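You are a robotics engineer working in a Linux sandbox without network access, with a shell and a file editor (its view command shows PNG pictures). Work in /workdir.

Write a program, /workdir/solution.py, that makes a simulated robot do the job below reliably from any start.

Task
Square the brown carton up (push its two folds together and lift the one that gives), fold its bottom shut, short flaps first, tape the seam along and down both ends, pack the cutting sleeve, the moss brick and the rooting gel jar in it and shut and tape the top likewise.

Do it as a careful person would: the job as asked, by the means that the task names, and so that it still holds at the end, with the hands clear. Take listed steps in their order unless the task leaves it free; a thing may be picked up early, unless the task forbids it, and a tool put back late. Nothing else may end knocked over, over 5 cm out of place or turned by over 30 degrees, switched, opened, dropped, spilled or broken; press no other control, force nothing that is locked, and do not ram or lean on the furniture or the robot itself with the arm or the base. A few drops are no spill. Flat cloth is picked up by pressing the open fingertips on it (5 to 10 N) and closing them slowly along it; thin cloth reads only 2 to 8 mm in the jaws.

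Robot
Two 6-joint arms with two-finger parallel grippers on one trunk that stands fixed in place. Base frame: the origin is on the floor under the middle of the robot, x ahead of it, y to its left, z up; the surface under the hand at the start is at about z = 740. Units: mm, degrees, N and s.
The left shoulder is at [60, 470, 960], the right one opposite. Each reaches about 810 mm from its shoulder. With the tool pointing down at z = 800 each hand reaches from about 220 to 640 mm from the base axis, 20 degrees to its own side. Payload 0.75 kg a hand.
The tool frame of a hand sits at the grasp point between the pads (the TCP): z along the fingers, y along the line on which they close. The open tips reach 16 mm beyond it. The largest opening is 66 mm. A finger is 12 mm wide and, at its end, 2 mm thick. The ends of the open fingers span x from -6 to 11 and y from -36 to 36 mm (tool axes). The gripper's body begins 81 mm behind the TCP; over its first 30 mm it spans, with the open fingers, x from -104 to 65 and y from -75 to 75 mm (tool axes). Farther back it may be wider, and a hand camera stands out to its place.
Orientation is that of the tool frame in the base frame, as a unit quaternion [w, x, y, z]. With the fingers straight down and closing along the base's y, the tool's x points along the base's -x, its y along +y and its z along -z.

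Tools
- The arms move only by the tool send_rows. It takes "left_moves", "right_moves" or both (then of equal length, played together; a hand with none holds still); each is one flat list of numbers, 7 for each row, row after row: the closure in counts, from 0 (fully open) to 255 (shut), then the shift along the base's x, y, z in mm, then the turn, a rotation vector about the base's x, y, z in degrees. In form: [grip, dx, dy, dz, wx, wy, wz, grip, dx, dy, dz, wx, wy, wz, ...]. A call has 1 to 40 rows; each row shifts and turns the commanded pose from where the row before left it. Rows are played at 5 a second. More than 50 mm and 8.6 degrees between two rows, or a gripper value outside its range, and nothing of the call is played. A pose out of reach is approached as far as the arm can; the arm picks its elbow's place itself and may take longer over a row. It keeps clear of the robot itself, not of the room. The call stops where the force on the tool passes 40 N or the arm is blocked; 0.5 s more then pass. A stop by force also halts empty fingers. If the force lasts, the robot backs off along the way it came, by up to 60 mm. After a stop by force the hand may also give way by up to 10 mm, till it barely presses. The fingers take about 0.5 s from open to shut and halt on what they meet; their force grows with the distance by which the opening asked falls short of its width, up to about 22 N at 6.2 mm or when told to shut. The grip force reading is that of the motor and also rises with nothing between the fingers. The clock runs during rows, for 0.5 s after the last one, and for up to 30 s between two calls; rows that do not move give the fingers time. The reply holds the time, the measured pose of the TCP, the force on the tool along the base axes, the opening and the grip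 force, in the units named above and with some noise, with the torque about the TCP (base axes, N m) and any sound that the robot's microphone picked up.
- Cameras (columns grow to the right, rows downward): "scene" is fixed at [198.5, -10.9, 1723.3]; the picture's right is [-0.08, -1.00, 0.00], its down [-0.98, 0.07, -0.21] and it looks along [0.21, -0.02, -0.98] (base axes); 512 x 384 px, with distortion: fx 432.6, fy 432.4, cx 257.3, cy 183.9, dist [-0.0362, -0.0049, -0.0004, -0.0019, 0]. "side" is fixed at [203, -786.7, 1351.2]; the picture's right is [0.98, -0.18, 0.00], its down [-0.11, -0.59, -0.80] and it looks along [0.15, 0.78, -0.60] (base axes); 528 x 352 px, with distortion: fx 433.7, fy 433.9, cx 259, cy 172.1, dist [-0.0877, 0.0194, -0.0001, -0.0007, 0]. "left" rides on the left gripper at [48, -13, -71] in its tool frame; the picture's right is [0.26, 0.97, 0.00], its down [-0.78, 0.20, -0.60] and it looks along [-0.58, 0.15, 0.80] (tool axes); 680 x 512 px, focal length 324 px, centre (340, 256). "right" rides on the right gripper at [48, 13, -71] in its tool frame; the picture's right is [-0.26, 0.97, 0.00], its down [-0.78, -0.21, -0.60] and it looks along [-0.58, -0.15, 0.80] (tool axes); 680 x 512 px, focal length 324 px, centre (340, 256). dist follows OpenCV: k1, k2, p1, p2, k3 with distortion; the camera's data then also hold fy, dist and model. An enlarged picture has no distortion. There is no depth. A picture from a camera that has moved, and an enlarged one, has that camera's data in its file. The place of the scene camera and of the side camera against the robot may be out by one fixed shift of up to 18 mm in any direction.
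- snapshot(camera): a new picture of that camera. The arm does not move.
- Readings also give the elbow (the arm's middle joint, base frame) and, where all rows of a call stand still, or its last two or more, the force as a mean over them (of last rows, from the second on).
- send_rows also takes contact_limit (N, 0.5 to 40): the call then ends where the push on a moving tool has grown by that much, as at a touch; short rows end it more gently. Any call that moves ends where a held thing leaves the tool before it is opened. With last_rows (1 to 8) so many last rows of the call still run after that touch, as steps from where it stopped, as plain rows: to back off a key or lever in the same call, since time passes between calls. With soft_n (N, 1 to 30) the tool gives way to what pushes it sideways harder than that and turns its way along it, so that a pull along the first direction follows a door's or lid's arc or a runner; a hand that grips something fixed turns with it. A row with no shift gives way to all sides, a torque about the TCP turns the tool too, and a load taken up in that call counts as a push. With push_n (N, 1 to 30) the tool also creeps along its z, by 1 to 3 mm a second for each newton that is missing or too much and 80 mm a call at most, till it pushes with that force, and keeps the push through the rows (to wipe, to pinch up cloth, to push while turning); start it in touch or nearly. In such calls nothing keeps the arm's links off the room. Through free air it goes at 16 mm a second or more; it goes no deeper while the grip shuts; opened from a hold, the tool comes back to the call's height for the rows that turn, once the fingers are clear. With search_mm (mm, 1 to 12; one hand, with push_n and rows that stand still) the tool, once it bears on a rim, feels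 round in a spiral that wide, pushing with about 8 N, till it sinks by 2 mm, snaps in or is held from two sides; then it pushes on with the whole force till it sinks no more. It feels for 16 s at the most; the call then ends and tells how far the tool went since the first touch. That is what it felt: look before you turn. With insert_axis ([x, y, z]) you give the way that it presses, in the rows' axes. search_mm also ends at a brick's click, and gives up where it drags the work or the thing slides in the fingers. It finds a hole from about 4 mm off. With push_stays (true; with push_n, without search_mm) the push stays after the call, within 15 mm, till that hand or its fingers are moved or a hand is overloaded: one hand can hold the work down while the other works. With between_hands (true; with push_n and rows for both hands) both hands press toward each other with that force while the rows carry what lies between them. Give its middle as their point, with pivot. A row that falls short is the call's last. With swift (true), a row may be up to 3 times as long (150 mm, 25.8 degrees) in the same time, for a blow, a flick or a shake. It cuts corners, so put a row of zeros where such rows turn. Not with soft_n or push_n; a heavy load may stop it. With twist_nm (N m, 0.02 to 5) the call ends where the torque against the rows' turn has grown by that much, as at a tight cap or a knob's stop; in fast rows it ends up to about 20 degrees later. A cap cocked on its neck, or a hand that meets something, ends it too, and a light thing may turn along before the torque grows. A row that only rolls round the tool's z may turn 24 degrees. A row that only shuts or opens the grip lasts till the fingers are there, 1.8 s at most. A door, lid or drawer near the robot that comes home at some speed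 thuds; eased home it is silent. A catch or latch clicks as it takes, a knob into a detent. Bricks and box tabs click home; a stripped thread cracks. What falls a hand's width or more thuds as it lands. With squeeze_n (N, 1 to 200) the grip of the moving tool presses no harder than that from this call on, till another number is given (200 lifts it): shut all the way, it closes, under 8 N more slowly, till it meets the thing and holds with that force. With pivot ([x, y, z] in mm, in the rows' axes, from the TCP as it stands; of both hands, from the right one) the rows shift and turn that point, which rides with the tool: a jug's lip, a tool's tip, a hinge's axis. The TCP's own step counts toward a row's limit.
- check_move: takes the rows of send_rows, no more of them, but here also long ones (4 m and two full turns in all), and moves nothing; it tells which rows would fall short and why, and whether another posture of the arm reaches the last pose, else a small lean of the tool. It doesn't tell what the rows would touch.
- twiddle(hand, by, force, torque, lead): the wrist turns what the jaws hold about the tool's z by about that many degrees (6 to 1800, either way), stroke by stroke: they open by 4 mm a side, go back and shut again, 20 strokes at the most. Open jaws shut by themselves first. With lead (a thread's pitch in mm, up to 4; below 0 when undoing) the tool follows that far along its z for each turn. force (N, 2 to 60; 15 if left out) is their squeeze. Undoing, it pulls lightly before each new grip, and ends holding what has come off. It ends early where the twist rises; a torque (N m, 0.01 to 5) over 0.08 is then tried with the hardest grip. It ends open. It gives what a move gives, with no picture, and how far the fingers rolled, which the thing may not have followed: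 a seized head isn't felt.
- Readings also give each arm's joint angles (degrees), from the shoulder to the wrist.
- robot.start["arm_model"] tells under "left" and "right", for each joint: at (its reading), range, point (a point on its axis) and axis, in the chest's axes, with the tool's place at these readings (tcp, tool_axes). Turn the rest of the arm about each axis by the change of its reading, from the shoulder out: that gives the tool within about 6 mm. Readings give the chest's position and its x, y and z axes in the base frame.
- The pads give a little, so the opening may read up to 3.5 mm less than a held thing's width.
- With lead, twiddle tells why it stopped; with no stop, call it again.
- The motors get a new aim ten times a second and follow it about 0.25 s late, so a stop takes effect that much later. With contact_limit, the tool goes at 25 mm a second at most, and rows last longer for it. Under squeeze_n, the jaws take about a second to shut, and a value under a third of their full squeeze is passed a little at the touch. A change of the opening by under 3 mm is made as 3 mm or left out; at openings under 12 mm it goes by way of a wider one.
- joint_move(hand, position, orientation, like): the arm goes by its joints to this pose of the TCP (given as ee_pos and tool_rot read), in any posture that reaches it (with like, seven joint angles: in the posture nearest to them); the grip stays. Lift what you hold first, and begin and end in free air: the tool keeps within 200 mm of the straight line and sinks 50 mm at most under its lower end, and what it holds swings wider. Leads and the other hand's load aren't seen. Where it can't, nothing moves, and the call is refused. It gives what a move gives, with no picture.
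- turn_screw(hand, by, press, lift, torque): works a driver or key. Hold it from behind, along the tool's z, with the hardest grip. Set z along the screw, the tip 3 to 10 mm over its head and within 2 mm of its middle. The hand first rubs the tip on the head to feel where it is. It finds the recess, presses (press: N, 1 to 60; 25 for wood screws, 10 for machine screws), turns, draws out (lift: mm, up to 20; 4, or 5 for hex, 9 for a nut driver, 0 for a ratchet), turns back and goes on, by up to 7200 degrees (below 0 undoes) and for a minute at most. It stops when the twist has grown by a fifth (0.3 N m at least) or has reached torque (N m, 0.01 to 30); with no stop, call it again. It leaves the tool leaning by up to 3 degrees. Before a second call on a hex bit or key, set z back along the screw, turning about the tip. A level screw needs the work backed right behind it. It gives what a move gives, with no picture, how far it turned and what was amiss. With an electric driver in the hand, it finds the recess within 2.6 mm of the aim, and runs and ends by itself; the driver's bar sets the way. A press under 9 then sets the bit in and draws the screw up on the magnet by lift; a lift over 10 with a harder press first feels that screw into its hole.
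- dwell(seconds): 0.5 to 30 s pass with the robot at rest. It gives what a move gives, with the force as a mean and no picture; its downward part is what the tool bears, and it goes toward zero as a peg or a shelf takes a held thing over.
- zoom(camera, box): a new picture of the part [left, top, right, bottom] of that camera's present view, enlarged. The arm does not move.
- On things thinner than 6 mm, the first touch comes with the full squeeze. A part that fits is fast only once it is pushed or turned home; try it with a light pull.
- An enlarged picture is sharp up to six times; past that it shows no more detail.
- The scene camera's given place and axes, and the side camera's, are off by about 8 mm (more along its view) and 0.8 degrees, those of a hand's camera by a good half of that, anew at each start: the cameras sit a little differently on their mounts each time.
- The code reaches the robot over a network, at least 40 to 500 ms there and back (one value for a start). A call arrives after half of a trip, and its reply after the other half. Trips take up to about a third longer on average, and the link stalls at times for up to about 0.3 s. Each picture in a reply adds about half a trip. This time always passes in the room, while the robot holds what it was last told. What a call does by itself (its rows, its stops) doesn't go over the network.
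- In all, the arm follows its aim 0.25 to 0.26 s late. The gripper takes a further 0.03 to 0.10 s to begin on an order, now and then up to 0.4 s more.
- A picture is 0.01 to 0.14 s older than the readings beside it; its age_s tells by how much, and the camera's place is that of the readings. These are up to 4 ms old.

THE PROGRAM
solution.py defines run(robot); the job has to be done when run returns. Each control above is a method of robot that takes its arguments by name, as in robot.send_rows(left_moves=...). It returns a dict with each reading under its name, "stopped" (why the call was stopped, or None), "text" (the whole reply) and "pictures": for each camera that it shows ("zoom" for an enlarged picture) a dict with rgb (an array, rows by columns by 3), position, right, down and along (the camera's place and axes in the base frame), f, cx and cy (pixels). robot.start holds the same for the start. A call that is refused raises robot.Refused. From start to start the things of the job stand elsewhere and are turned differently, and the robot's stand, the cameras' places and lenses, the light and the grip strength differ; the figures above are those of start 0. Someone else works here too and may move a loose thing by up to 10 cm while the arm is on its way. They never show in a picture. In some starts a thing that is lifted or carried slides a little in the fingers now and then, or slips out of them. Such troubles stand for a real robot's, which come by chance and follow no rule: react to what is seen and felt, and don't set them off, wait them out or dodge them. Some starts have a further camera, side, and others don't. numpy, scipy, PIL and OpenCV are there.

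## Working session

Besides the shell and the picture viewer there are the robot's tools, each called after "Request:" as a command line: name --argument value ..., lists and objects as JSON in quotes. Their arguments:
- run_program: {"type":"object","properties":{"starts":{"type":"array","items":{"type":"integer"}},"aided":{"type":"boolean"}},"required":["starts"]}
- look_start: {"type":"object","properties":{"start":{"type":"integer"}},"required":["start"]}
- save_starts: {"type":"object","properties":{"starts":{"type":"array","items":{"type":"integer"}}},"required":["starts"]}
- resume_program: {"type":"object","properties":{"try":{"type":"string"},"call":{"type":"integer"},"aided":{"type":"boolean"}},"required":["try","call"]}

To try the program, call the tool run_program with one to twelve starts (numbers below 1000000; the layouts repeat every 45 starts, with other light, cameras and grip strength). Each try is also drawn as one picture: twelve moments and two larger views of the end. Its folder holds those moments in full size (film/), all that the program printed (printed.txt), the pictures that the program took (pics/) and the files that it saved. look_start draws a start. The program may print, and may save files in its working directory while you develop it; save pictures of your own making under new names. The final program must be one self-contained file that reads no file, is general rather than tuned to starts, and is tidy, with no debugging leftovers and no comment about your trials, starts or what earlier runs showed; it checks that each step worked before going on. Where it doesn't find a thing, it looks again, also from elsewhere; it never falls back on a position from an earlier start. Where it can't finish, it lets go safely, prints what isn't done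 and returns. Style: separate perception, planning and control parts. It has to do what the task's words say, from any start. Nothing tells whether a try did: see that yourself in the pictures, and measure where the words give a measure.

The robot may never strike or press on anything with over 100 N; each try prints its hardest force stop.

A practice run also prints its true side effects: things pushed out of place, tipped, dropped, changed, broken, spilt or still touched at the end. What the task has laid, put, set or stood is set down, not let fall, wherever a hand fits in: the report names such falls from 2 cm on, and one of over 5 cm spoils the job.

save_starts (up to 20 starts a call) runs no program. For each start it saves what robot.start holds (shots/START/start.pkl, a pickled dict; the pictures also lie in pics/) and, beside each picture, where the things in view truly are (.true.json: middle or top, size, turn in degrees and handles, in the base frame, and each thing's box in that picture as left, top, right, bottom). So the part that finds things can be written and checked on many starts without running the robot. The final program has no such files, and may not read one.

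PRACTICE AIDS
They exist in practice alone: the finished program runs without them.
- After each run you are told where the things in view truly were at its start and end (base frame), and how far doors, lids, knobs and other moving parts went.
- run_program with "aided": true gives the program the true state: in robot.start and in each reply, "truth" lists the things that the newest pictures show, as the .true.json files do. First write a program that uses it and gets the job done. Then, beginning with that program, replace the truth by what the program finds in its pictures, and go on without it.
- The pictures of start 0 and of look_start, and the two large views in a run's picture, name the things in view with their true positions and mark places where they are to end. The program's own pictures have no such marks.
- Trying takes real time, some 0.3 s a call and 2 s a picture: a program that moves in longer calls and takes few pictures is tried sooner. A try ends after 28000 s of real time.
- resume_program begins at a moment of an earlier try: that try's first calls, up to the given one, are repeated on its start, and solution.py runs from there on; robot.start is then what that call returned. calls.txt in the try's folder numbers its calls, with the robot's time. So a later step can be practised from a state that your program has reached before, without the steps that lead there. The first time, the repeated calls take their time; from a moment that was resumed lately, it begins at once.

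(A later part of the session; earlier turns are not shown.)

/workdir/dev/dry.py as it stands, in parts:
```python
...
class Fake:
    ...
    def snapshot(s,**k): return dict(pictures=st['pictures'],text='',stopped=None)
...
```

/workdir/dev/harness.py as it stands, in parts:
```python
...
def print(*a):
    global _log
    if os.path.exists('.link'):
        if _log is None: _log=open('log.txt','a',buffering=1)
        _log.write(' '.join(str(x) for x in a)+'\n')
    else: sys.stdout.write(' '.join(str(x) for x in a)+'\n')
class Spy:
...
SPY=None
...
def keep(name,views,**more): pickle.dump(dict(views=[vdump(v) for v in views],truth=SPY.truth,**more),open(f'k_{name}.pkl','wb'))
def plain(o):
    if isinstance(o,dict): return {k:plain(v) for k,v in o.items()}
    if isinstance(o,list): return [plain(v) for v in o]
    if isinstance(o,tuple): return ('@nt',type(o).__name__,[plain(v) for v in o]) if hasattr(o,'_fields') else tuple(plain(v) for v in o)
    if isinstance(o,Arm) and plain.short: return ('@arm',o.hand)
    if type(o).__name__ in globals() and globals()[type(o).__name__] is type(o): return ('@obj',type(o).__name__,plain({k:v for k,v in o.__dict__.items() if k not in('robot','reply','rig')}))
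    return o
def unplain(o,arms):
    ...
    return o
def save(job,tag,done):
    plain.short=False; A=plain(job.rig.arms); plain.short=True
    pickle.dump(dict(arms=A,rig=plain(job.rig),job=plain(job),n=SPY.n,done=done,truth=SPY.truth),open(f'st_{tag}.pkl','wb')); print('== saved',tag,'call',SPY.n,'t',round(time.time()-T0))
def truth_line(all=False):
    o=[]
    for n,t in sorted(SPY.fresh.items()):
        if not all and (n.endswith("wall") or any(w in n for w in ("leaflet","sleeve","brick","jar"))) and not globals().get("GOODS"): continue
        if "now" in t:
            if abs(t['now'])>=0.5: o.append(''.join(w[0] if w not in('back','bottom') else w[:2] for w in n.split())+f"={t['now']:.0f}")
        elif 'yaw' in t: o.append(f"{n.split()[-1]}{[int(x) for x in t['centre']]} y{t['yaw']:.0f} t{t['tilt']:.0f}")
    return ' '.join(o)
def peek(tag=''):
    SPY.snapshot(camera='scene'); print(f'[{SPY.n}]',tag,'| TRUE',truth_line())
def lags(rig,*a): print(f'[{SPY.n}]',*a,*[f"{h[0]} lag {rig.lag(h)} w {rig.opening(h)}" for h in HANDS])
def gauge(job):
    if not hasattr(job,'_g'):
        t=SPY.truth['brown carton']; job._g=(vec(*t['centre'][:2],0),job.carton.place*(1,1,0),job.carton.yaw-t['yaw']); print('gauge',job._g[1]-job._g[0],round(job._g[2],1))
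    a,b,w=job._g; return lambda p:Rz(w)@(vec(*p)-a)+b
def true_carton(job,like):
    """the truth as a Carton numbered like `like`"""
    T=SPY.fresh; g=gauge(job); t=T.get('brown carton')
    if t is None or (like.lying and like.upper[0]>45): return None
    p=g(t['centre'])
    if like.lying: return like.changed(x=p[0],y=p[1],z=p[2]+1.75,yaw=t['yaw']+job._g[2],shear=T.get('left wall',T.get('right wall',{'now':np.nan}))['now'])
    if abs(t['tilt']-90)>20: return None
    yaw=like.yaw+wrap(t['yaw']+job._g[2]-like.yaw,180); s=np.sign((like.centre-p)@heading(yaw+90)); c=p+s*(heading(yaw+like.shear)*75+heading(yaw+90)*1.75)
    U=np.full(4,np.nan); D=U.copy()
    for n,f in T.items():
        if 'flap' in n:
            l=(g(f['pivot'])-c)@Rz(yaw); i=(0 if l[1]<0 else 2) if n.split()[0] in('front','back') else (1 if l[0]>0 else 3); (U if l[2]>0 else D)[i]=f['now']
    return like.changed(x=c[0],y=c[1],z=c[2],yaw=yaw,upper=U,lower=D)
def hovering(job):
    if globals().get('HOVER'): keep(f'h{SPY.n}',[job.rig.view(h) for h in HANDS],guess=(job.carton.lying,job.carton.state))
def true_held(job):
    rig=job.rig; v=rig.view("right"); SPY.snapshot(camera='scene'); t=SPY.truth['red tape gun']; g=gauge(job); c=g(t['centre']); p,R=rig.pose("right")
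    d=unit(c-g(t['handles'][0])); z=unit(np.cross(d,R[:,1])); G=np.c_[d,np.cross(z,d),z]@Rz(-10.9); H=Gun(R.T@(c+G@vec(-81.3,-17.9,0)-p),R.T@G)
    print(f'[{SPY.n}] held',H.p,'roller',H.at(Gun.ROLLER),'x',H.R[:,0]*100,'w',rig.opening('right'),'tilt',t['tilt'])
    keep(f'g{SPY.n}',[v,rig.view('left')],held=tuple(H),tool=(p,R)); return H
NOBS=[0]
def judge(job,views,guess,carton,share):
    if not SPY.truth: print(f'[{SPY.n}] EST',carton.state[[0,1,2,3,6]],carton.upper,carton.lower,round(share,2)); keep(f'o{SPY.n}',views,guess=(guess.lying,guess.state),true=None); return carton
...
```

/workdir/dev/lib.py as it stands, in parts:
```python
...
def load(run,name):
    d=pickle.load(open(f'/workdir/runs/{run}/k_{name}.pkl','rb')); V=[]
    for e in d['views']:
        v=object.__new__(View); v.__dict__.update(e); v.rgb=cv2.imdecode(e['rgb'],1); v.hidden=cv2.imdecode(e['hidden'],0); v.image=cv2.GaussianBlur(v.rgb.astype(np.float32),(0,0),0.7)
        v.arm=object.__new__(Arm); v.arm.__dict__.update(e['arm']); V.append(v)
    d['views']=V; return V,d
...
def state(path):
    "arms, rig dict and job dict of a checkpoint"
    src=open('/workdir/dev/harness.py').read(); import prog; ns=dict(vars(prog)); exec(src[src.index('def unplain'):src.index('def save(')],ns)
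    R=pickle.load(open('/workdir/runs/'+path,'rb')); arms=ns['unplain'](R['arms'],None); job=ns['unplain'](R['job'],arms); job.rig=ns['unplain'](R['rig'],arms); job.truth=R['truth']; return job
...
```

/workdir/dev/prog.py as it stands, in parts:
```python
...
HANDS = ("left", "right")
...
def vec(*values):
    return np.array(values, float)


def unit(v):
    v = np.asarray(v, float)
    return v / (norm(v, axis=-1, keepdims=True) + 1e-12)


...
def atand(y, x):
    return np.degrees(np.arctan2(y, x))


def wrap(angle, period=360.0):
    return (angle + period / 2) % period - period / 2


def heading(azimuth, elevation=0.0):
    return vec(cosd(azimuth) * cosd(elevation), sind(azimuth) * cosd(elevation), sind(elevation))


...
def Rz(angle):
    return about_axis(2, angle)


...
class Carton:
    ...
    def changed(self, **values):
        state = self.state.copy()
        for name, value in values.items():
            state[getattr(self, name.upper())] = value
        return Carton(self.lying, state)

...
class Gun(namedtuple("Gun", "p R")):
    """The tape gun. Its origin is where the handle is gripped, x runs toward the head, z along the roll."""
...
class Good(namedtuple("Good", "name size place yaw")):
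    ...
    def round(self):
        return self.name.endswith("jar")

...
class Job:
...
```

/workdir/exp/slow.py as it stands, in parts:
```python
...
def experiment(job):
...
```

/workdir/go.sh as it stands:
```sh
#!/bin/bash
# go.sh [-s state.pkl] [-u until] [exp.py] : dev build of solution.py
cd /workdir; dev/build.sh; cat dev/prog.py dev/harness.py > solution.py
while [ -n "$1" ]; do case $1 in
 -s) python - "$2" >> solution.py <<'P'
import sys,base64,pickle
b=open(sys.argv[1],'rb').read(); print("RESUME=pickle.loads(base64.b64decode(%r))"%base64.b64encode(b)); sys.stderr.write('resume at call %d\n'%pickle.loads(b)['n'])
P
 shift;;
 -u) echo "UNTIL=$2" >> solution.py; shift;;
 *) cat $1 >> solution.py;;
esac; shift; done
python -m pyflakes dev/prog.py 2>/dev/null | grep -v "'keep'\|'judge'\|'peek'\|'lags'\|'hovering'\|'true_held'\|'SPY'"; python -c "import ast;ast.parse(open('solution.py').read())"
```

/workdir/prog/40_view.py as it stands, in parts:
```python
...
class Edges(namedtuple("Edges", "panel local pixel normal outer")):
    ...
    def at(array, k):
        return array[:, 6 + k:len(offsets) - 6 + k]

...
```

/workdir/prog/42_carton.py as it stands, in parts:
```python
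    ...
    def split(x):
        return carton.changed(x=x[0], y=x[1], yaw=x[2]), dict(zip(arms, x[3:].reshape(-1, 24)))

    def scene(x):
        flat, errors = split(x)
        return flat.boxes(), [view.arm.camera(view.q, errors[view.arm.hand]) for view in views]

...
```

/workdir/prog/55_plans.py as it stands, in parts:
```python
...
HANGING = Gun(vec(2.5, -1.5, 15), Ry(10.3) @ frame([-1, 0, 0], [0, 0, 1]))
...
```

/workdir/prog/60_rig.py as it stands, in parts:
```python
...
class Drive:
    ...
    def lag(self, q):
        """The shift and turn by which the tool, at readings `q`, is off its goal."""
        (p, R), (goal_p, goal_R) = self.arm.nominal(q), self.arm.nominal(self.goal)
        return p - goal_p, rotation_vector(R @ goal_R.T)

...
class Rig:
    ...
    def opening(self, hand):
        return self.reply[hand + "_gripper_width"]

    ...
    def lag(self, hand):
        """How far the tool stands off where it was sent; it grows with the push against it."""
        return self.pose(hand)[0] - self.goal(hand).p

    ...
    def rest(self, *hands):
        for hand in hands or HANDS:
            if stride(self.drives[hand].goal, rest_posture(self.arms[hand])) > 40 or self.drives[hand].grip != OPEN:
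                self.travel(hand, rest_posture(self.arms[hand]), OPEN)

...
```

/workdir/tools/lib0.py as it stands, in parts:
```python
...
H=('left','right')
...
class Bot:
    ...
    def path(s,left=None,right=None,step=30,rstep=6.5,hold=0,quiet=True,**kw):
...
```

```bash
cd /workdir && cat prog/55_plans.py prog/60_rig.py
```

```text
# ======================================================================================
# Planning: where to work, and the waypoints of each operation
# ======================================================================================

def plan_site(near):
    """Where the carton is to stand: between the hands, and well on the table."""
    site = vec(370, -15, TABLE)
    return site + vec(np.clip(100 - near.room(site), 0, 35), 0, 0)


def footprint(good):
    return good.boxes().corners()[0]


def in_the_way(good, site):
    return footprint(good)[:, 1].min() < site[1] + 200


class Grip(namedtuple("Grip", "tilt depth offset lean", defaults=(0, 0))):
    """A hold on a good, with the tips `depth` under its top and `offset` from its middle.

    The tool tilts along the good's length and, where the reach calls for it, leans across it.
    """

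    def on(self, good, lift=0.0):
        point = good.top + heading(good.yaw) * self.offset + up(lift - self.depth)
        return fingertip(point, Rz(good.yaw) @ Rx(self.lean) @ aim(0, self.tilt), grip_for(good.size[1] + 18))

    def hover(self, good):
        """From here the hand's camera shows the whole good."""
        way = self._replace(offset=min(self.offset, 35 - good.size[0] / 2)).on(good)
        return way.shifted(-way.R[:, 2] * 110)


def guises(good):
    """The same good, given with each yaw that its shape allows."""
    yaws = range(-180, 91, 30) if good.round else [wrap(good.yaw + turn + 50) - 50 for turn in (0, 180)]
    return [good._replace(yaw=yaw) for yaw in yaws]


def swing(grip, good, goal, lift):
    """The waypoints that carry a good over to lie above its goal."""
    return [grip.on(good._replace(place=good.place + share * (goal.place - good.place),
                                  yaw=good.yaw + share * (goal.yaw - good.yaw)), lift)._replace(grip=SHUT)
            for share in np.linspace(0, 1, 6)]


def plan_pick(arm, clearance, good, grips, onward):
    """The grip, and the good's guise for it, with the most room and the least strain.

    `onward(grip, good)` gives the waypoints that have to be reachable afterwards.
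    """
    options = []
    for (rank, grip), guise in itertools.product(enumerate(grips), guises(good)):
        way = [grip.hover(guise), grip.on(guise, grip.depth + 12), grip.on(guise)]
        if reachable({arm.hand: arm}, {arm.hand: way + onward(grip, guise)}):
            q = arm.joints(way[-1].p, way[-1].R)
            options.append((5 * rank + 0.1 * abs(guise.yaw + 50) + 8 * max(0, 8 - clearance(q)[0]) + strain(q), grip, guise))
    if not options:
        raise Unreachable(f"the {good.name} lies out of reach")
    return min(options, key=lambda option: option[0])[1:]


def plan_parking(good, others, site, bounds):
    """The nearest free place for a good, out of the way, with room for the fingers at its sides."""
    solid = sum((other.boxes() for other in others), Boxes())
    outline = np.array([(x, y, 0) for x in np.linspace(-1, 1, 7) for y in np.linspace(-1, 1, 5)])
    options = []
    for x, y, yaw in itertools.product(range(270, 600, 10), range(190, 330, 10), (0, 90)):
        spot = good._replace(place=vec(x, y, TABLE), yaw=-yaw)
        points = spot.place + up(10) + outline * spot.size / 2 @ Rz(spot.yaw).T
        fingers = spot.place + up(10) + np.outer((-45, 45), Rz(spot.yaw)[:, 1])
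        if not in_the_way(spot, site) and min(bound.room(points).min() for bound in bounds) > 10:
            gap = solid.distance(np.vstack([points, fingers])).min()
            options.append((abs(x - 560) + 4 * abs(y - site[1] - 270) + 30 * max(0, 20 - gap), gap, spot))
    _, gap, spot = min(options, key=lambda option: option[0], default=(0, 0, None))
    if gap < 8:
        raise GiveUp(f"there is no place to put the {good.name} aside")
    return spot


class Stowage(namedtuple("Stowage", "across floor yaw grip twist")):
    """A good's place in the upright carton, and how it gets there.

    All lie in the middle, clear of the short flaps' sweep. A good passes the flaps' edges turned by
    `twist`, and the hand stands straighter while its camera passes them.
    """

    def goal(self, good, carton):
        place = carton.at(0, -self.across, 0) * (1, 1, 0) + up(TABLE + Carton.CARD + 1 + self.floor)
        return good._replace(place=place, yaw=carton.yaw - 90 + self.yaw)

    def ways(self, good, carton):
        """From the pick over the flaps, and from there down."""
        goal = self.goal(good, carton)
        entry = goal._replace(place=goal.place - heading(carton.yaw - 90) * self.across / 3 - up(self.floor), yaw=goal.yaw + self.twist)
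        steep = self.grip._replace(tilt=self.grip.tilt - 7)
        over = [self.grip.on(good, 50), *swing(self.grip, good._replace(place=good.place + up(4)), entry, 195)]
        down = [self.grip.on(entry, 148), steep.on(goal, 112 - self.floor), steep.on(goal, 68 - self.floor),
                self.grip.on(goal, 30 - self.floor / 2), self.grip.on(goal, -1)]
        return [[way._replace(grip=SHUT) for way in part] for part in (over, down)]


STOWAGE = {"cutting sleeve": Stowage(0, 0, 0, Grip(26, 12, 34), -50),
           "moss brick": Stowage(27, 38, 0, Grip(21, 15, 8), 0),
           "rooting gel jar": Stowage(-44, 38, -172, Grip(17, 15, 0), 20)}


def plan_slide(carton, goal, press=11.0):
    """Press on the flat carton and slide it to lie like `goal`; it only turns while it slides to and fro."""

    def pin(flat, height):
        return fingertip(flat.centre * (1, 1, 0) + up(TABLE + 9 + height), Rz(flat.yaw + 90) @ DOWN, OPEN)

    turn = goal.yaw - carton.yaw
    swings = (0, 60, -20, 60, -10) if abs(turn) > 6 else (0,)
    stages = [goal.changed(y=goal.place[1] + swing, yaw=carton.yaw + turn * min(1, (i + 1) / (len(swings) - 0.9)))
              for i, swing in enumerate(swings)]
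    return {"right": [pin(carton, 40), *(pin(flat, -press) for flat in (carton, *stages)), pin(stages[-1], 40)]}


class Erection:
    """Squaring the flat carton: the left hand stops the left fold, the right one pushes and lifts the other."""

    def __init__(self, carton):
        self.yaw, self.axes = carton.yaw + 90, Rz(carton.yaw + 90)
        self.stop, self.hinge = carton.folds()[:2]

    def fold(self, angle):
        """Where the right fold is when the walls have opened by `angle`."""
        return self.hinge + self.axes @ vec(0, -cosd(angle), sind(angle)) * Carton.SHORT

    def closed_in(self, p, R):
        """By how much the right hand, at this pose, has brought the two folds together."""
        tip = p + R @ vec(0, -JAW / 2, TIP)
        return Carton.LONG + Carton.SHORT - norm(((tip - self.stop) @ self.axes)[1:])

    def left(self, out, height, tilt=25):
        R = aim(self.yaw + 90, -tilt)
        return fingertip(self.stop + self.axes @ vec(0, out + 7, height - Carton.CARD), R, OPEN)

    def right(self, point, tilt=25):
        return fingertip(point, inward("right", self.yaw, tilt), OPEN, -1)

    def near_fold(self, out, height):
        return self.right(self.fold(2) * (1, 1, 0) + self.axes @ vec(0, -out, TABLE + height))

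    def pushing(self, angle, push):
        fold = self.fold(angle)
        return self.right(fold + unit(self.stop - fold) * push + self.axes @ vec(0, -4, 2))

    def bearing(self, angle, height):
        """Both right fingertips on the upper corner."""
        return self.right(self.fold(angle) + self.axes @ vec(0, 2, height), 0)

    def ways(self):
        return {"left": [self.left(10, 60), self.left(3, -10), self.left(3, -6, 38)],
                "right": [self.near_fold(10, 60), self.pushing(45, 20), self.pushing(90, 18), self.bearing(133, -8)]}


def wall_pinch(carton, back=0.0):
    """The right hand's grip on the long wall numbered 2, through its upper flap."""
    middle = carton.centre + carton.R @ (carton.slant / 2 + vec(35, Carton.CARD / 2, Carton.RIM + 6 + back))
    return Way(middle, carton.R @ frame([0, 0, -1], [1, 0, 0]))


def plan_stand_up(carton, goal):
    """The ways to the grip, with the carton through the air, and away from it."""
    start, end = wall_pinch(carton), wall_pinch(goal.changed(shear=carton.shear))
    corners = (carton.boxes().corners().reshape(-1, 3) - start.p) @ start.R
    turn, carry = rotation_vector(end.R @ start.R.T), []
    for share in np.linspace(0, 1, 11):
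        p, R = start.p + share * (end.p - start.p), rotation(share * turn) @ start.R
        carry.append(Way(p + up(max(0, TABLE + 25 - (p + corners @ R.T)[:, 2].min())), R))
    ready = wall_pinch(carton, 100)._replace(grip=OPEN)
    return [ready, start], carry + [end.shifted(-up(2))], [end.shifted(up(45)), end.shifted(up(100) - vec(10, 40, 0))]


def plan_short_flaps(carton, wanted):
    """Both hands straddle the end walls, and their inner fingers push the short flaps in: the ways in and out.

    The flaps spring back by half, so one that rests short of the angle `wanted` is pinched right against its wall.
    """
    carton = carton.facing(90)
    axes = Rz(carton.yaw + carton.shear - 180)
    inward, outward = {}, {}
    for hand, side in SIDE.items():
        crease = carton.at(side * Carton.LONG / 2, 0, Carton.LOW_RIM)

        def tip(inside, height, grip=OPEN):
            return fingertip(crease + axes @ vec(20, -side * inside, height), axes @ aim(0, 15), grip, -side)

        angle = carton.upper[2 - side]
        gap = 10 if angle < 45 else 5 if angle < wanted else 17
        arc = [(-25, 115), (-25, 55), (0, 55), (25, 48), (42, 22), (42, 0), (40, -15), (35, -35)]
        inward[hand] = [*(tip(*place) for place in arc), tip(gap, -38, grip_for(gap + 4))]
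        outward[hand] = [tip(*place) for place in ((35, -35), (42, 0), (42, 60), (10, 120))]
    return inward, outward


def plan_long_flaps(carton):
    """Each hand sets one finger on a long wall and tips the flap over with the other: the ways in and out."""
    carton = carton.facing(0)

    def ways(*places):
        return {hand: [fingertip(carton.at(0, side * (Carton.SHORT / 2 + Carton.CARD + out), Carton.RIM + height),
                                 inward(hand, carton.yaw, tilt), OPEN, side) for tilt, out, height in places]
                for hand, side in SIDE.items()}

    return (ways((85, 45, -15), (85, 0, -15), (75, -4, -15), (65, -5, -15), (55, -5, -17), (45, -4, -22),
                 (40, -3, -35), (40, 0, -50), (40, 3, -62)),
            ways((40, 8, -20), (40, 30, 30), (40, 50, 70)))


SQUEEZE, LIFT = 8.0, 22.0


def clamping(tips, stages):
    """Both hands clamp the carton between their shut tips, take it through `stages`, and let go.

    `tips(hand, stage, out)` is the waypoint with the tips `out` off their wall.
    """
    first, last = stages[0], stages[-1]
    return {hand: [tips(hand, first, 35), tips(hand, first, 3), *(tips(hand, stage, -SQUEEZE) for stage in stages),
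                   tips(hand, last, 3), tips(hand, last, 40)] for hand in HANDS}


def plan_turn(carton, place, yaw):
    """One stroke that takes the standing carton to `place` and turns it toward `yaw`; also gives how it ends.

    The wrists follow half of the turn; the one that comes near the robot leans back, to stay bent.
    """
    strokes = []
    for quarter, width in ((0, Carton.SHORT), (90, Carton.LONG))[carton.lying:]:
        start = wrap(carton.yaw - quarter, 180)
        turn = np.clip(start + np.clip(yaw - carton.yaw, -54, 54), -45, 45) - start
        strokes.append((abs(start) > 54, round(abs(yaw - carton.yaw - turn)), abs(start), start, turn, width))
    *_, start, turn, width = min(strokes)
    goal = carton.changed(x=place[0], y=place[1], yaw=carton.yaw + turn)

    def tips(hand, stage, out):
        share, lift = stage
        angle, middle = start + share * turn, carton.centre + share * (goal.centre - carton.centre)
        point = middle + heading(angle + 90) * SIDE[hand] * (width / 2 + Carton.CARD + out) + up(10 + lift)
        lean = 0.42 * max(0, SIDE[hand] * start, SIDE[hand] * (start + turn))
        return fingertip(point, Rz(angle / 2) @ Ry(lean) @ inward(hand, 0, 40))

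    return clamping(tips, [(0, 0), *((share, LIFT) for share in np.linspace(0, 1, 9)), (1, 0)]), goal


def plan_roll(carton, goal, turn):
    """One stroke that clamps the end walls and rolls the carton by a quarter `turn` about its length, onto `goal`."""
    start, end = carton.centre, goal.centre
    yaw = wrap(carton.yaw - 90, 180)
    held = -20 * carton.R[:, 2] @ Rz(yaw)
    corners = (carton.boxes().corners().reshape(-1, 3) - start) @ Rz(yaw)

    def tips(hand, stage, out):
        share, lift = stage
        axes = Rz(yaw * (1 - share))
        middle = start + share * (end - start)
        middle[2] = TABLE + lift - (corners @ Ry(turn * share).T)[:, 2].min()
        point = middle + axes @ (Ry(turn * share) @ held + vec(0, SIDE[hand] * (Carton.LONG / 2 + Carton.CARD + out), 0))
        return fingertip(point, axes @ Ry(turn * (share - 0.5)) @ inward(hand, 0, 49))

    return clamping(tips, [(0, 0), *((share, LIFT) for share in np.linspace(0, 1, 13)), (1, 0)])


HANGING = Gun(vec(2.5, -1.5, 15), Ry(10.3) @ frame([-1, 0, 0], [0, 0, 1]))


def plan_gun_lift(gun):
    """From over the handle down to it, and up again in an arc on which the gun pivots until it hangs."""

    def holding(rise, lift=0.0):
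        pivot = gun.at(vec(225, 0, -29) + Ry(rise) @ vec(-225, 0, 26)) + up(lift)
        R = gun.R @ aim(0, 0.55 * rise)
        return Way(pivot - R[:, 2] * 14, R)

    return [holding(0, 110), holding(0, 35), *(holding(rise) for rise in range(0, 71, 10)), holding(70, 45)]


def plan_hold_down(carton):
    """The left fingers press the long flaps shut near the left end: the ways down and up."""
    carton = carton.facing(90)

    def tips(height, opening):
        return fingertip(carton.at(85, 0, Carton.RIM + height), aim(carton.yaw + 180, 45), grip_for(opening))

    return ([tips(95, JAW), tips(40, JAW), tips(25, 58), tips(10, 50), tips(-5, 43), tips(-15, 43)],
            [tips(10, 43), tips(95, JAW)])


class Taping:
    """The right hand's ways for half a strip: from past the seam's middle to its right end, and down.

    Places are those of the roller's axle, along the seam and over the creases; `lean` is the handle's.
    """

    def __init__(self, carton, held, firmer=0.0):
        self.carton, self.held = carton.facing(90), held
        self.top, self.wall = 3 - firmer, -115 + firmer

    def roller(self, along, height, lean):
        axes = Rz(self.carton.yaw) @ Ry(-lean) @ frame([0, -1, 0], [0, 0, -1])
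        R = axes @ self.held.R.T
        return Way(self.carton.at(along, 0, Carton.RIM + height) - R @ self.held.at(Gun.ROLLER), R, SHUT)

    def ways(self, *places):
        return [self.roller(*place) for place in places]

    def arrive(self):
        return self.ways((-200, 45, 22), (-100, 50, 22), (12, 35, 22))

    def along(self):
        return self.ways((12, self.top, 22), (-122, self.top, 22), (-135, 10, 30), (-138, 0, 60), (-138, -15, 96))

    def down(self):
        return self.ways((self.wall, -15, 96), (self.wall, 6, 96), (-138, 6, 96), (-138, -15, 96),
                         (self.wall, -15, 96), (self.wall, -30, 92), (self.wall, -45, 88))

    def tear(self):
        return self.ways((-140, -45, 88), (-170, -25, 88), (-230, -10, 80))


# ======================================================================================
# Control
# ======================================================================================

class Drive:
    """Turns wanted joint angles into rows, allowing for the soft joints' sag and friction."""

    SAG = vec(0, 1.6, 0.6, 1.7, 1.0, 0)
    FRICTION = vec(0.14, 0.38, 0.34, 0.16, 0.21, 0.19)

    def __init__(self, arm, q):
        self.arm, self.goal, self.grip = arm, q, OPEN
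        self.drift = np.zeros(6)
        self.told = arm.nominal(q - self.SAG * arm.levers(q))

    def step(self, q):
        """The shift and turn to command so that the arm comes to rest at `q`."""
        self.drift = np.clip(self.drift + (q - self.goal) / 0.15, -1, 1)
        levers = self.arm.levers(q)
        friction = self.FRICTION + vec(0, 0.71 * abs(levers[1]), 0, 0, 0, 0)
        p, R = self.arm.nominal(q - self.SAG * levers + friction * self.drift)
        row = np.r_[p - self.told[0], rotation_vector(R @ self.told[1].T)]
        self.goal, self.told = q, (p, R)
        return row

    def halt(self, q, grip, passed):
        """Note what a stop has left the arm told: the pose at `q`, or the nearest one on the rows `passed`."""
        here = self.arm.nominal(q)
        line = [(p + (p1 - p) * t, rotation(rotation_vector(R1 @ R.T) * t) @ R)
                for (p, R), (p1, R1) in zip(passed, passed[1:]) for t in np.linspace(0, 1, 11)]
        self.goal, self.grip = q, grip
        self.told = min(line, key=lambda on: norm(on[0] - here[0]) + norm(rotation_vector(on[1] @ here[1].T)), default=here)

    def lag(self, q):
        """The shift and turn by which the tool, at readings `q`, is off its goal."""
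        (p, R), (goal_p, goal_R) = self.arm.nominal(q), self.arm.nominal(self.goal)
        return p - goal_p, rotation_vector(R @ goal_R.T)

    def allow_for(self, q):
        """Take the present lag for an error of the command, to be made up by the next step."""
        shift, turn = self.lag(q)
        self.told = self.told[0] + shift, rotation(turn) @ self.told[1]
        self.drift = np.clip(self.drift + (self.goal - q) / 0.15, -1, 1)


class Rig:
    """Both arms with their grippers and cameras. All poses are true ones."""

    def __init__(self, robot):
        self.robot, self.reply = robot, robot.start
        self.arms = {hand: Arm(hand, robot.start) for hand in HANDS}
        self.drives = {hand: Drive(arm, self.q(hand)) for hand, arm in self.arms.items()}
        self.whites = {hand: [] for hand in HANDS}
        self.room = Room()
        self.heard, self.laden = [], set()

    def q(self, hand):
        return self.arms[hand].reading(self.reply)

    def opening(self, hand):
        return self.reply[hand + "_gripper_width"]

    def pose(self, hand):
        return self.arms[hand].pose(self.q(hand))

    def goal(self, hand):
        return Way(*self.arms[hand].pose(self.drives[hand].goal), self.drives[hand].grip)

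    def lag(self, hand):
        """How far the tool stands off where it was sent; it grows with the push against it."""
        return self.pose(hand)[0] - self.goal(hand).p

    def balls(self, hand):
        centres, radii = self.arms[hand].balls(self.q(hand)[None], self.opening(hand))
        return centres[0], radii

    def gauge(self, hand, grip=None, ignore=(), alone=False):
        opening = self.opening(hand) if grip is None else opening_of(grip)
        return self.room.gauge(self.arms[hand], opening, None if alone else self.balls(OTHER[hand]), ignore)

    def play(self, tracks, hold=0, retries=4, **options):
        """Send rows of joint angles and grip; raises Stopped if the robot ends them early."""
        rows, numbers = {hand: [] for hand in tracks}, []
        trail = {hand: [self.drives[hand].told] for hand in tracks}
        for number, points in enumerate(zip(*tracks.values())):
            steps = [self.drives[hand].step(point[:6]) for hand, point in zip(tracks, points)]
            parts = int(max(max(norm(step[:3]) / 48, norm(step[3:]) / 8.4) for step in steps)) + 1
            numbers += [number] * parts
            for hand, point, step in zip(tracks, points, steps):
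                self.drives[hand].grip = float(np.clip(point[6], OPEN, SHUT))
                rows[hand] += [[self.drives[hand].grip, *(step / parts).tolist()]] * parts
                trail[hand] += [self.drives[hand].told] * parts
        numbers += numbers[-1:] * hold
        for hand in tracks:
            rows[hand] += [[self.drives[hand].grip] + [0.0] * 6] * hold
        for first in range(0, len(numbers), 40):
            moves = {hand + "_moves": sum(rows[hand][first:first + 40], []) for hand in tracks}
            self.reply = self.robot.send_rows(**moves, **options)
            self.heard += re.findall(r"rip|snap|thud", " ".join(re.findall(r"heard.*", self.reply["text"])))
            reason = self.reply["stopped"]
            if reason:
                named = re.search(r"row (\d+)", reason)
                last = int(np.clip(first + (int(named.group(1)) if named else 40), 1, len(numbers))) - 1
                for hand in tracks:
                    passed = trail[hand][max(0, last - 6):last + 2] if "row's line" in reason else []
                    self.drives[hand].halt(self.q(hand), rows[hand][last][0], passed)
                if "left the tool" not in reason or self.laden & set(tracks) or not retries:
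                    raise Stopped(reason)
                rest = {hand: track[min(numbers[last] + 1, len(track) - 1):] for hand, track in tracks.items()}
                return self.play(rest, min(hold, max(0, len(numbers) - last - 2)), retries - 1, **options)

    def move(self, ways, step=25.0, turn=6.0, **options):
        """Move the hands named in `ways` together, in straight lines through their waypoints."""
        self.play(joint_tracks(self.arms, {hand: self.goal(hand) for hand in ways}, ways, step, turn), **options)

    def go(self, hand, *way, **options):
        self.move({hand: way}, **options)

    def shift(self, hand, by, **options):
        self.go(hand, self.goal(hand).shifted(by), **options)

    def set_grip(self, hand, grip, hold=3, **options):
        self.play({hand: [np.r_[self.drives[hand].goal, grip]]}, hold, **options)

    def wait(self, seconds):
        self.reply = self.robot.dwell(seconds=seconds)

    def settle(self, *hands):
        """Make up for what the hands, in free air, have fallen short."""
        for _ in range(3):
            lags = {hand: self.drives[hand].lag(self.q(hand)) for hand in hands}
            off = [hand for hand, (shift, turn) in lags.items() if norm(shift) > 1.2 or norm(turn) > 0.7]
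            if not off:
                return
            for hand in off:
                self.drives[hand].allow_for(self.q(hand))
            self.play({hand: [np.r_[self.drives[hand].goal, self.drives[hand].grip]] for hand in off})

    def travel(self, hand, goal, grip=None, ignore=()):
        """Take one hand to a posture or a waypoint by a way that touches nothing."""
        arm, drive = self.arms[hand], self.drives[hand]
        if isinstance(goal, Way):
            goal, grip = arm.joints(goal.p, goal.R), goal.grip
        grip = drive.grip if grip is None else grip
        path = plan_travel(arm, drive.goal, goal, self.gauge(hand, min(grip, drive.grip), ignore))
        track = [np.vstack([joint_line(a, b, 40), b]) for a, b in zip(path, path[1:])]
        self.play({hand: [np.r_[q, grip] for q in np.vstack(track)]})

    def approach(self, ways):
        """Bring the hands to their first waypoints, having made sure that they can follow the others."""
        if not reachable(self.arms, ways):
            raise Unreachable("the arms cannot follow the plan")
        for hand, way in ways.items():
            self.travel(hand, way[0])
        self.settle(*ways)

    def rest(self, *hands):
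        for hand in hands or HANDS:
            if stride(self.drives[hand].goal, rest_posture(self.arms[hand])) > 40 or self.drives[hand].grip != OPEN:
                self.travel(hand, rest_posture(self.arms[hand]), OPEN)

    def back_off(self, hand):
        """Open a hand and draw it out of whatever it is in."""
        p, R, _ = self.goal(hand)
        self.set_grip(hand, min(self.drives[hand].grip, grip_for(self.opening(hand) + 12)), squeeze_n=200)
        for way in (-R[:, 2] * 90, up(40) - R[:, 2] * 40, up(60), -R[:, 2] * 30):
            if reachable(self.arms, {hand: [Way(p, R), Way(p + way)]}):
                return self.shift(hand, way, step=10)

    def view(self, hand, alone=False):
        picture = self.robot.snapshot(camera=hand)["pictures"][hand]
        view = View(picture, self.arms[hand], self.q(hand), self.opening(hand), () if alone else self.balls(OTHER[hand]))
        if np.isfinite(view.white).all() and "unknown" in self.room.things:
            self.whites[hand].append(view.white)
        view.white = self.white(hand)
        return view

    def white(self, hand):
        return np.median(self.whites[hand] or [np.log([190.0] * 3)], axis=0)

    def look(self, hand, target, azimuth, elevation, distance):
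        """A view of `target` from about the given side."""
        clearance = self.gauge(hand, OPEN)
        self.travel(hand, plan_look(self.arms[hand], clearance, target, azimuth, elevation, distance), OPEN)
        return self.view(hand)
```

```bash
cd /workdir && cp dev/harness.py old/harness_ctx7.py && python - <<'E'
s=open('dev/harness.py').read()
head=s[:s.index('def save(job')]
tail='''def save(job,tag,done):
    plain.short=False; A=plain(job.rig.arms); plain.short=True
    pickle.dump(dict(arms=A,rig=plain(job.rig),job=plain(job),n=SPY.n,done=done,truth=SPY.truth,gauge=GAUGE),open(f'st_{tag}.pkl','wb'))
def truth_line(all=False):
    o=[]
    for n,t in sorted(SPY.fresh.items()):
        if n.endswith("wall") or "leaflet" in n: continue
        if "now" in t:
            if abs(t['now'])>=0.5: o.append(''.join(w[0] if w not in('back','bottom') else w[:2] for w in n.split())+f"={t['now']:.0f}")
        elif 'yaw' in t: o.append(f"{n.split()[-1]}{[int(x) for x in t['centre']]} y{t['yaw']:.0f} t{t['tilt']:.0f}")
    return ' '.join(o)
def peek(tag=''):
    SPY.snapshot(camera='scene'); print(f'[{SPY.n}]',tag,'| TRUE',truth_line())
def lags(rig,*a): print(f'[{SPY.n}]',*a,*[f"{h[0]} lag {rig.lag(h)} w {rig.opening(h)}" for h in HANDS])
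GAUGE=[]
def gauge(job=None):
    if not GAUGE:
        t=SPY.truth['brown carton']; GAUGE.extend((vec(*t['centre'][:2],0),job.carton.place*(1,1,0),job.carton.yaw-t['yaw'])); print('gauge',GAUGE[1]-GAUGE[0],round(GAUGE[2],1))
    a,b,w=GAUGE; return lambda p:Rz(w)@(vec(*p)-a)+b
def true_carton(like):
    """the truth as a Carton numbered like `like`"""
    T=SPY.fresh; g=gauge(); t=T.get('brown carton')
    if t is None or (like.lying and like.upper[0]>45): return None
    p=g(t['centre'])
    if like.lying: return like.changed(x=p[0],y=p[1],z=p[2]+1.75,yaw=t['yaw']+GAUGE[2],shear=T.get('left wall',T.get('right wall',{'now':np.nan}))['now'])
    if abs(t['tilt']-90)>20: return None
    yaw=like.yaw+wrap(t['yaw']+GAUGE[2]-like.yaw,180); s=np.sign((like.centre-p)@heading(yaw+90)); c=p+s*(heading(yaw+like.shear)*75+heading(yaw+90)*1.75)
    U=np.full(4,np.nan); D=U.copy()
    for n,f in T.items():
        if 'flap' in n:
            l=(g(f['pivot'])-c)@Rz(yaw); i=(0 if l[1]<0 else 2) if n.split()[0] in('front','back') else (1 if l[0]>0 else 3); (U if l[2]>0 else D)[i]=f['now']
    return like.changed(x=c[0],y=c[1],z=c[2],yaw=yaw,upper=U,lower=D)
def true_held(p,R):
    t=SPY.truth['red tape gun']; g=gauge(); c=g(t['centre'])
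    d=unit(c-g(t['handles'][0])); z=unit(np.cross(d,R[:,1])); G=np.c_[d,np.cross(z,d),z]@Rz(-10.9); return Gun(R.T@(c+G@vec(-81.3,-17.9,0)-p),R.T@G)
def aided(): return bool(SPY.truth) and bool(GAUGE)
def after(owner,name):
    def deco(log):
        f=owner[name] if isinstance(owner,dict) else getattr(owner,name)
        def g(*a,**k):
            r=f(*a,**k)
            try: log(r,*a,**k)
            except Exception as e: print('log error',name,repr(e))
            return r
        owner.__setitem__(name,g) if isinstance(owner,dict) else setattr(owner,name,g)
    return deco
def before(owner,name):
    f=getattr(owner,name)
    def g(self,*a,**k):
        print(f'[{SPY.n}] >',name,*[x for x in a if isinstance(x,(str,int,float))]); return f(self,*a,**k)
    setattr(owner,name,g)
for _n in 'put_aside stow slide_flat turn roll fold_short_flaps fold_flaps fetch_gun return_gun tape_half stand_up open_up recover'.split(): before(Job,_n)
G=globals()
@after(G,'locate_carton')
def _(r,views,guesses):
    carton,share=r; t=None
    if aided(): SPY.snapshot(camera='scene'); t=true_carton(carton)
    keep(f'o{SPY.n}',views,guesses=[(g.lying,g.state) for g in guesses],true=None if t is None else (t.lying,t.state),est=(carton.lying,carton.state))
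    if t is None: print(f'[{SPY.n}] EST',int(carton.lying),carton.state[[0,1,2,3,6]],carton.upper,round(share,2),truth_line() if aided() else ''); return
    e=(carton.state-t.state)[[0,1,2,3,6]]; f=carton.upper-t.upper
    print(f'[{SPY.n}] EST',int(carton.lying),carton.state[[0,1,2,3,6]],carton.upper,round(share,2),*(('ERR',e,f) if np.abs(e).max()>3 or np.nanmax(np.abs(f))>4 else ()))
@after(G,'has_moved')
def _(r,views,carton):
    keep(f'h{SPY.n}',views,guess=(carton.lying,carton.state),said=r)
    if r: print(f'[{SPY.n}] MOVED')
@after(G,'find_good')
def _(r,name,size,views,middle,reach,screens=None):
    good,score=r; t=SPY.truth.get(name) or next((v for k,v in SPY.truth.items() if name in k),None)
    keep(f'f{SPY.n}_{name.split()[-1]}',views,args=(name,size,middle,reach),screens=None if screens is None else list(screens))
    print(f'[{SPY.n}]',name.split()[-1],good.place,round(good.yaw,1),round(score,2),*(('err',(good.place-gauge()(t['centre']))[:2],round(wrap(good.yaw-t['yaw']-GAUGE[2],180),1),'z',t['centre'][2],'tilt',t['tilt']) if aided() and t else ()))
@after(G,'find_gun')
def _(r,views):
    gun,score=r; t=SPY.truth.get('red tape gun'); keep(f'u{SPY.n}',views)
    if gun is None: return print('no gun')
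    print(f'[{SPY.n}] gun',gun.p,round(atand(gun.R[1,0],gun.R[0,0]),1),round(score,2),*(('err',gun.at(vec(81.3,17.9,0))-gauge()(t['centre'])) if aided() and t else ()))
@after(G,'find_held_gun')
def _(r,view,tool,guess):
    held,score=r; H=None
    if aided(): SPY.snapshot(camera='scene'); H=true_held(*tool)
    keep(f'g{SPY.n}',[view],held=None if H is None else tuple(H),tool=tool,guess=tuple(guess))
    print(f'[{SPY.n}] held',held.p,held.at(Gun.ROLLER),round(score,2),*(('true',H.p,H.at(Gun.ROLLER)) if H else ()))
@after(G,'bare_length')
def _(r,view,carton,side):
    keep(f'b{SPY.n}',[view],carton=(carton.lying,carton.state),side=side); print(f'[{SPY.n}] bare',r)
@after(Job,'observe')
def _(r,job):
    if not job.rig.laden: save(job,f'c{SPY.n}',STEP[0])
STEP=[0]
def run(robot):
    global SPY,T0
    T0=time.time(); R=globals().get('RESUME'); SPY=Spy(robot,R['n'] if R else 0); done=0
    if R:
        arms=unplain(R['arms'],None); job=unplain(R['job'],arms); job.rig=job.scene.rig=unplain(R['rig'],arms); job.rig.robot=SPY; job.rig.reply=robot.start
        done=R['done']; SPY.truth={**R['truth'],**SPY.truth} if SPY.truth or robot.start.get('truth') is not None else {}; GAUGE.extend(R['gauge'])
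    else: job=Job(SPY)
    try:
        if 'experiment' in globals() and R: return experiment(job)
        for i,(name,what) in enumerate(Job.STEPS):
            if i<done: continue
            STEP[0]=i; print('##',what,'call',SPY.n,'t',round(time.time()-T0),'robot t',job.rig.reply.get('time_s'))
            getattr(job,name)()
            if i==0 and SPY.truth: gauge(job)
            save(job,f'{i:02d}',i+1)
            if i==globals().get('UNTIL'): break
        else: job.rig.rest(); print('## ALL DONE call',SPY.n,'t',round(time.time()-T0))
        if 'experiment' in globals(): experiment(job)
    except Exception:
        print("## FAILED\\n"+"\\n".join(l for l in traceback.format_exc().splitlines() if "~~" not in l and "^^" not in l)[-700:]); peek('error')
'''
open('dev/harness.py','w').write(head+tail)
E
sed -i "s/ | grep -v \"'keep'.*SPY'\"//" go.sh; cat go.sh | tail -2; ./go.sh; cat dev/lib.py | head -60; cat tools/log.sh
```

```text
esac; shift; done
python -m pyflakes dev/prog.py 2>/dev/null; python -c "import ast;ast.parse(open('solution.py').read())"
import sys,pickle,time,glob,os; sys.path.insert(0,'/workdir/dev')
from prog import *
np.set_printoptions(precision=1,suppress=True,linewidth=200)
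def load(run,name):
    d=pickle.load(open(f'/workdir/runs/{run}/k_{name}.pkl','rb')); V=[]
    for e in d['views']:
        v=object.__new__(View); v.__dict__.update(e); v.rgb=cv2.imdecode(e['rgb'],1); v.hidden=cv2.imdecode(e['hidden'],0); v.image=cv2.GaussianBlur(v.rgb.astype(np.float32),(0,0),0.7)
        v.arm=object.__new__(Arm); v.arm.__dict__.update(e['arm']); V.append(v)
    d['views']=V; return V,d
def show(ims,cols=3,scale=1.0,out='/workdir/view/a.png'):
    ims=[cv2.resize(np.clip(i,0,255).astype(np.uint8),None,fx=scale,fy=scale,interpolation=cv2.INTER_AREA if scale<1 else cv2.INTER_CUBIC) for i in ims]; ims=[i[:,:,::-1] if i.ndim==3 else np.dstack([i]*3) for i in ims]
    h=max(i.shape[0] for i in ims); w=max(i.shape[1] for i in ims); M=np.zeros((-(-len(ims)//cols)*h,cols*w,3),np.uint8)
    for k,i in enumerate(ims): M[k//cols*h:k//cols*h+i.shape[0],k%cols*w:k%cols*w+i.shape[1]]=i
    cv2.imwrite(out,M)
def dots(im,uv,col=(0,0,255),r=1):
    for u in np.reshape(uv,(-1,2)):
        if np.abs(u).max()<5000: cv2.circle(im,(int(u[0]*16+.5),int(u[1]*16+.5)),int(r*16),col,-1,cv2.LINE_AA,4)
    return im
import json
def state(path):
    "arms, rig dict and job dict of a checkpoint"
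    src=open('/workdir/dev/harness.py').read(); import prog; ns=dict(vars(prog)); exec(src[src.index('def unplain'):src.index('def save(')],ns)
    R=pickle.load(open('/workdir/runs/'+path,'rb')); arms=ns['unplain'](R['arms'],None); job=ns['unplain'](R['job'],arms); job.rig=ns['unplain'](R['rig'],arms); job.truth=R['truth']; return job
def picview(job,f,opening=66):
    j=json.load(open(f[:-4]+'.json')); h='left' if 'left' in f.split('/')[-1] else 'right'; arm=job.rig.arms[h]
    R=frame(j['along'],j['right'])@arm.eye_axes.T; q=arm.solve(vec(*j['position'])-R@arm.eye,R)
    v=View(dict(rgb=cv2.imread(f)[:,:,::-1].copy(),**j),arm,q,opening,([],[])); v.white=job.rig.white(h); return v
#!/bin/bash
# log.sh [lines] : logs of the newest run number
cd /workdir; N=$(ls runs | sort -V | tail -1 | cut -d_ -f1); for R in runs/${N}_*; do echo $R; tail -n ${1:-80} $R/log.txt | cut -c1-${2:-230}; tail -n 3 $R/printed.txt; done; true
```

```bash
cd /workdir && python - <<'E'
import sys; sys.path.insert(0,'dev')
from lib import *
print(HANGING.R*100, HANGING.at(Gun.ROLLER))
for n in (734,742,747,752):
    V,d=load('080_start21',f'g{n}'); H=Gun(*d['held']); print(H.p,H.at(Gun.ROLLER),(H.R*100).ravel())
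E
ls runs | sort -V | tail -3
```

```text
[[ 17.9   0.  -98.4]
 [  0.  100.    0. ]
 [ 98.4   0.   17.9]] [ 41.3 -33.5 228.5]
[ 3.2 -0.5 13.6] [ 40.  -33.6 227.3] [ 17.    0.1 -98.6  -0.5 100.    0.   98.6   0.5  17. ]
[ 2.7 -0.4 15.3] [ 41.4 -34.6 228.5] [ 17.9   0.2 -98.4  -1.  100.   -0.   98.4   1.   17.9]
[ 2.6 -0.3 14.6] [ 40.1 -37.7 227.4] [ 17.4   0.4 -98.5  -2.5 100.    0.   98.5   2.4  17.4]
[ 2.1 -0.4 14.2] [ 41.8 -38.  226.6] [ 18.4   0.5 -98.3  -2.6 100.    0.   98.3   2.5  18.4]
078_start21
079_start21
080_start21
```

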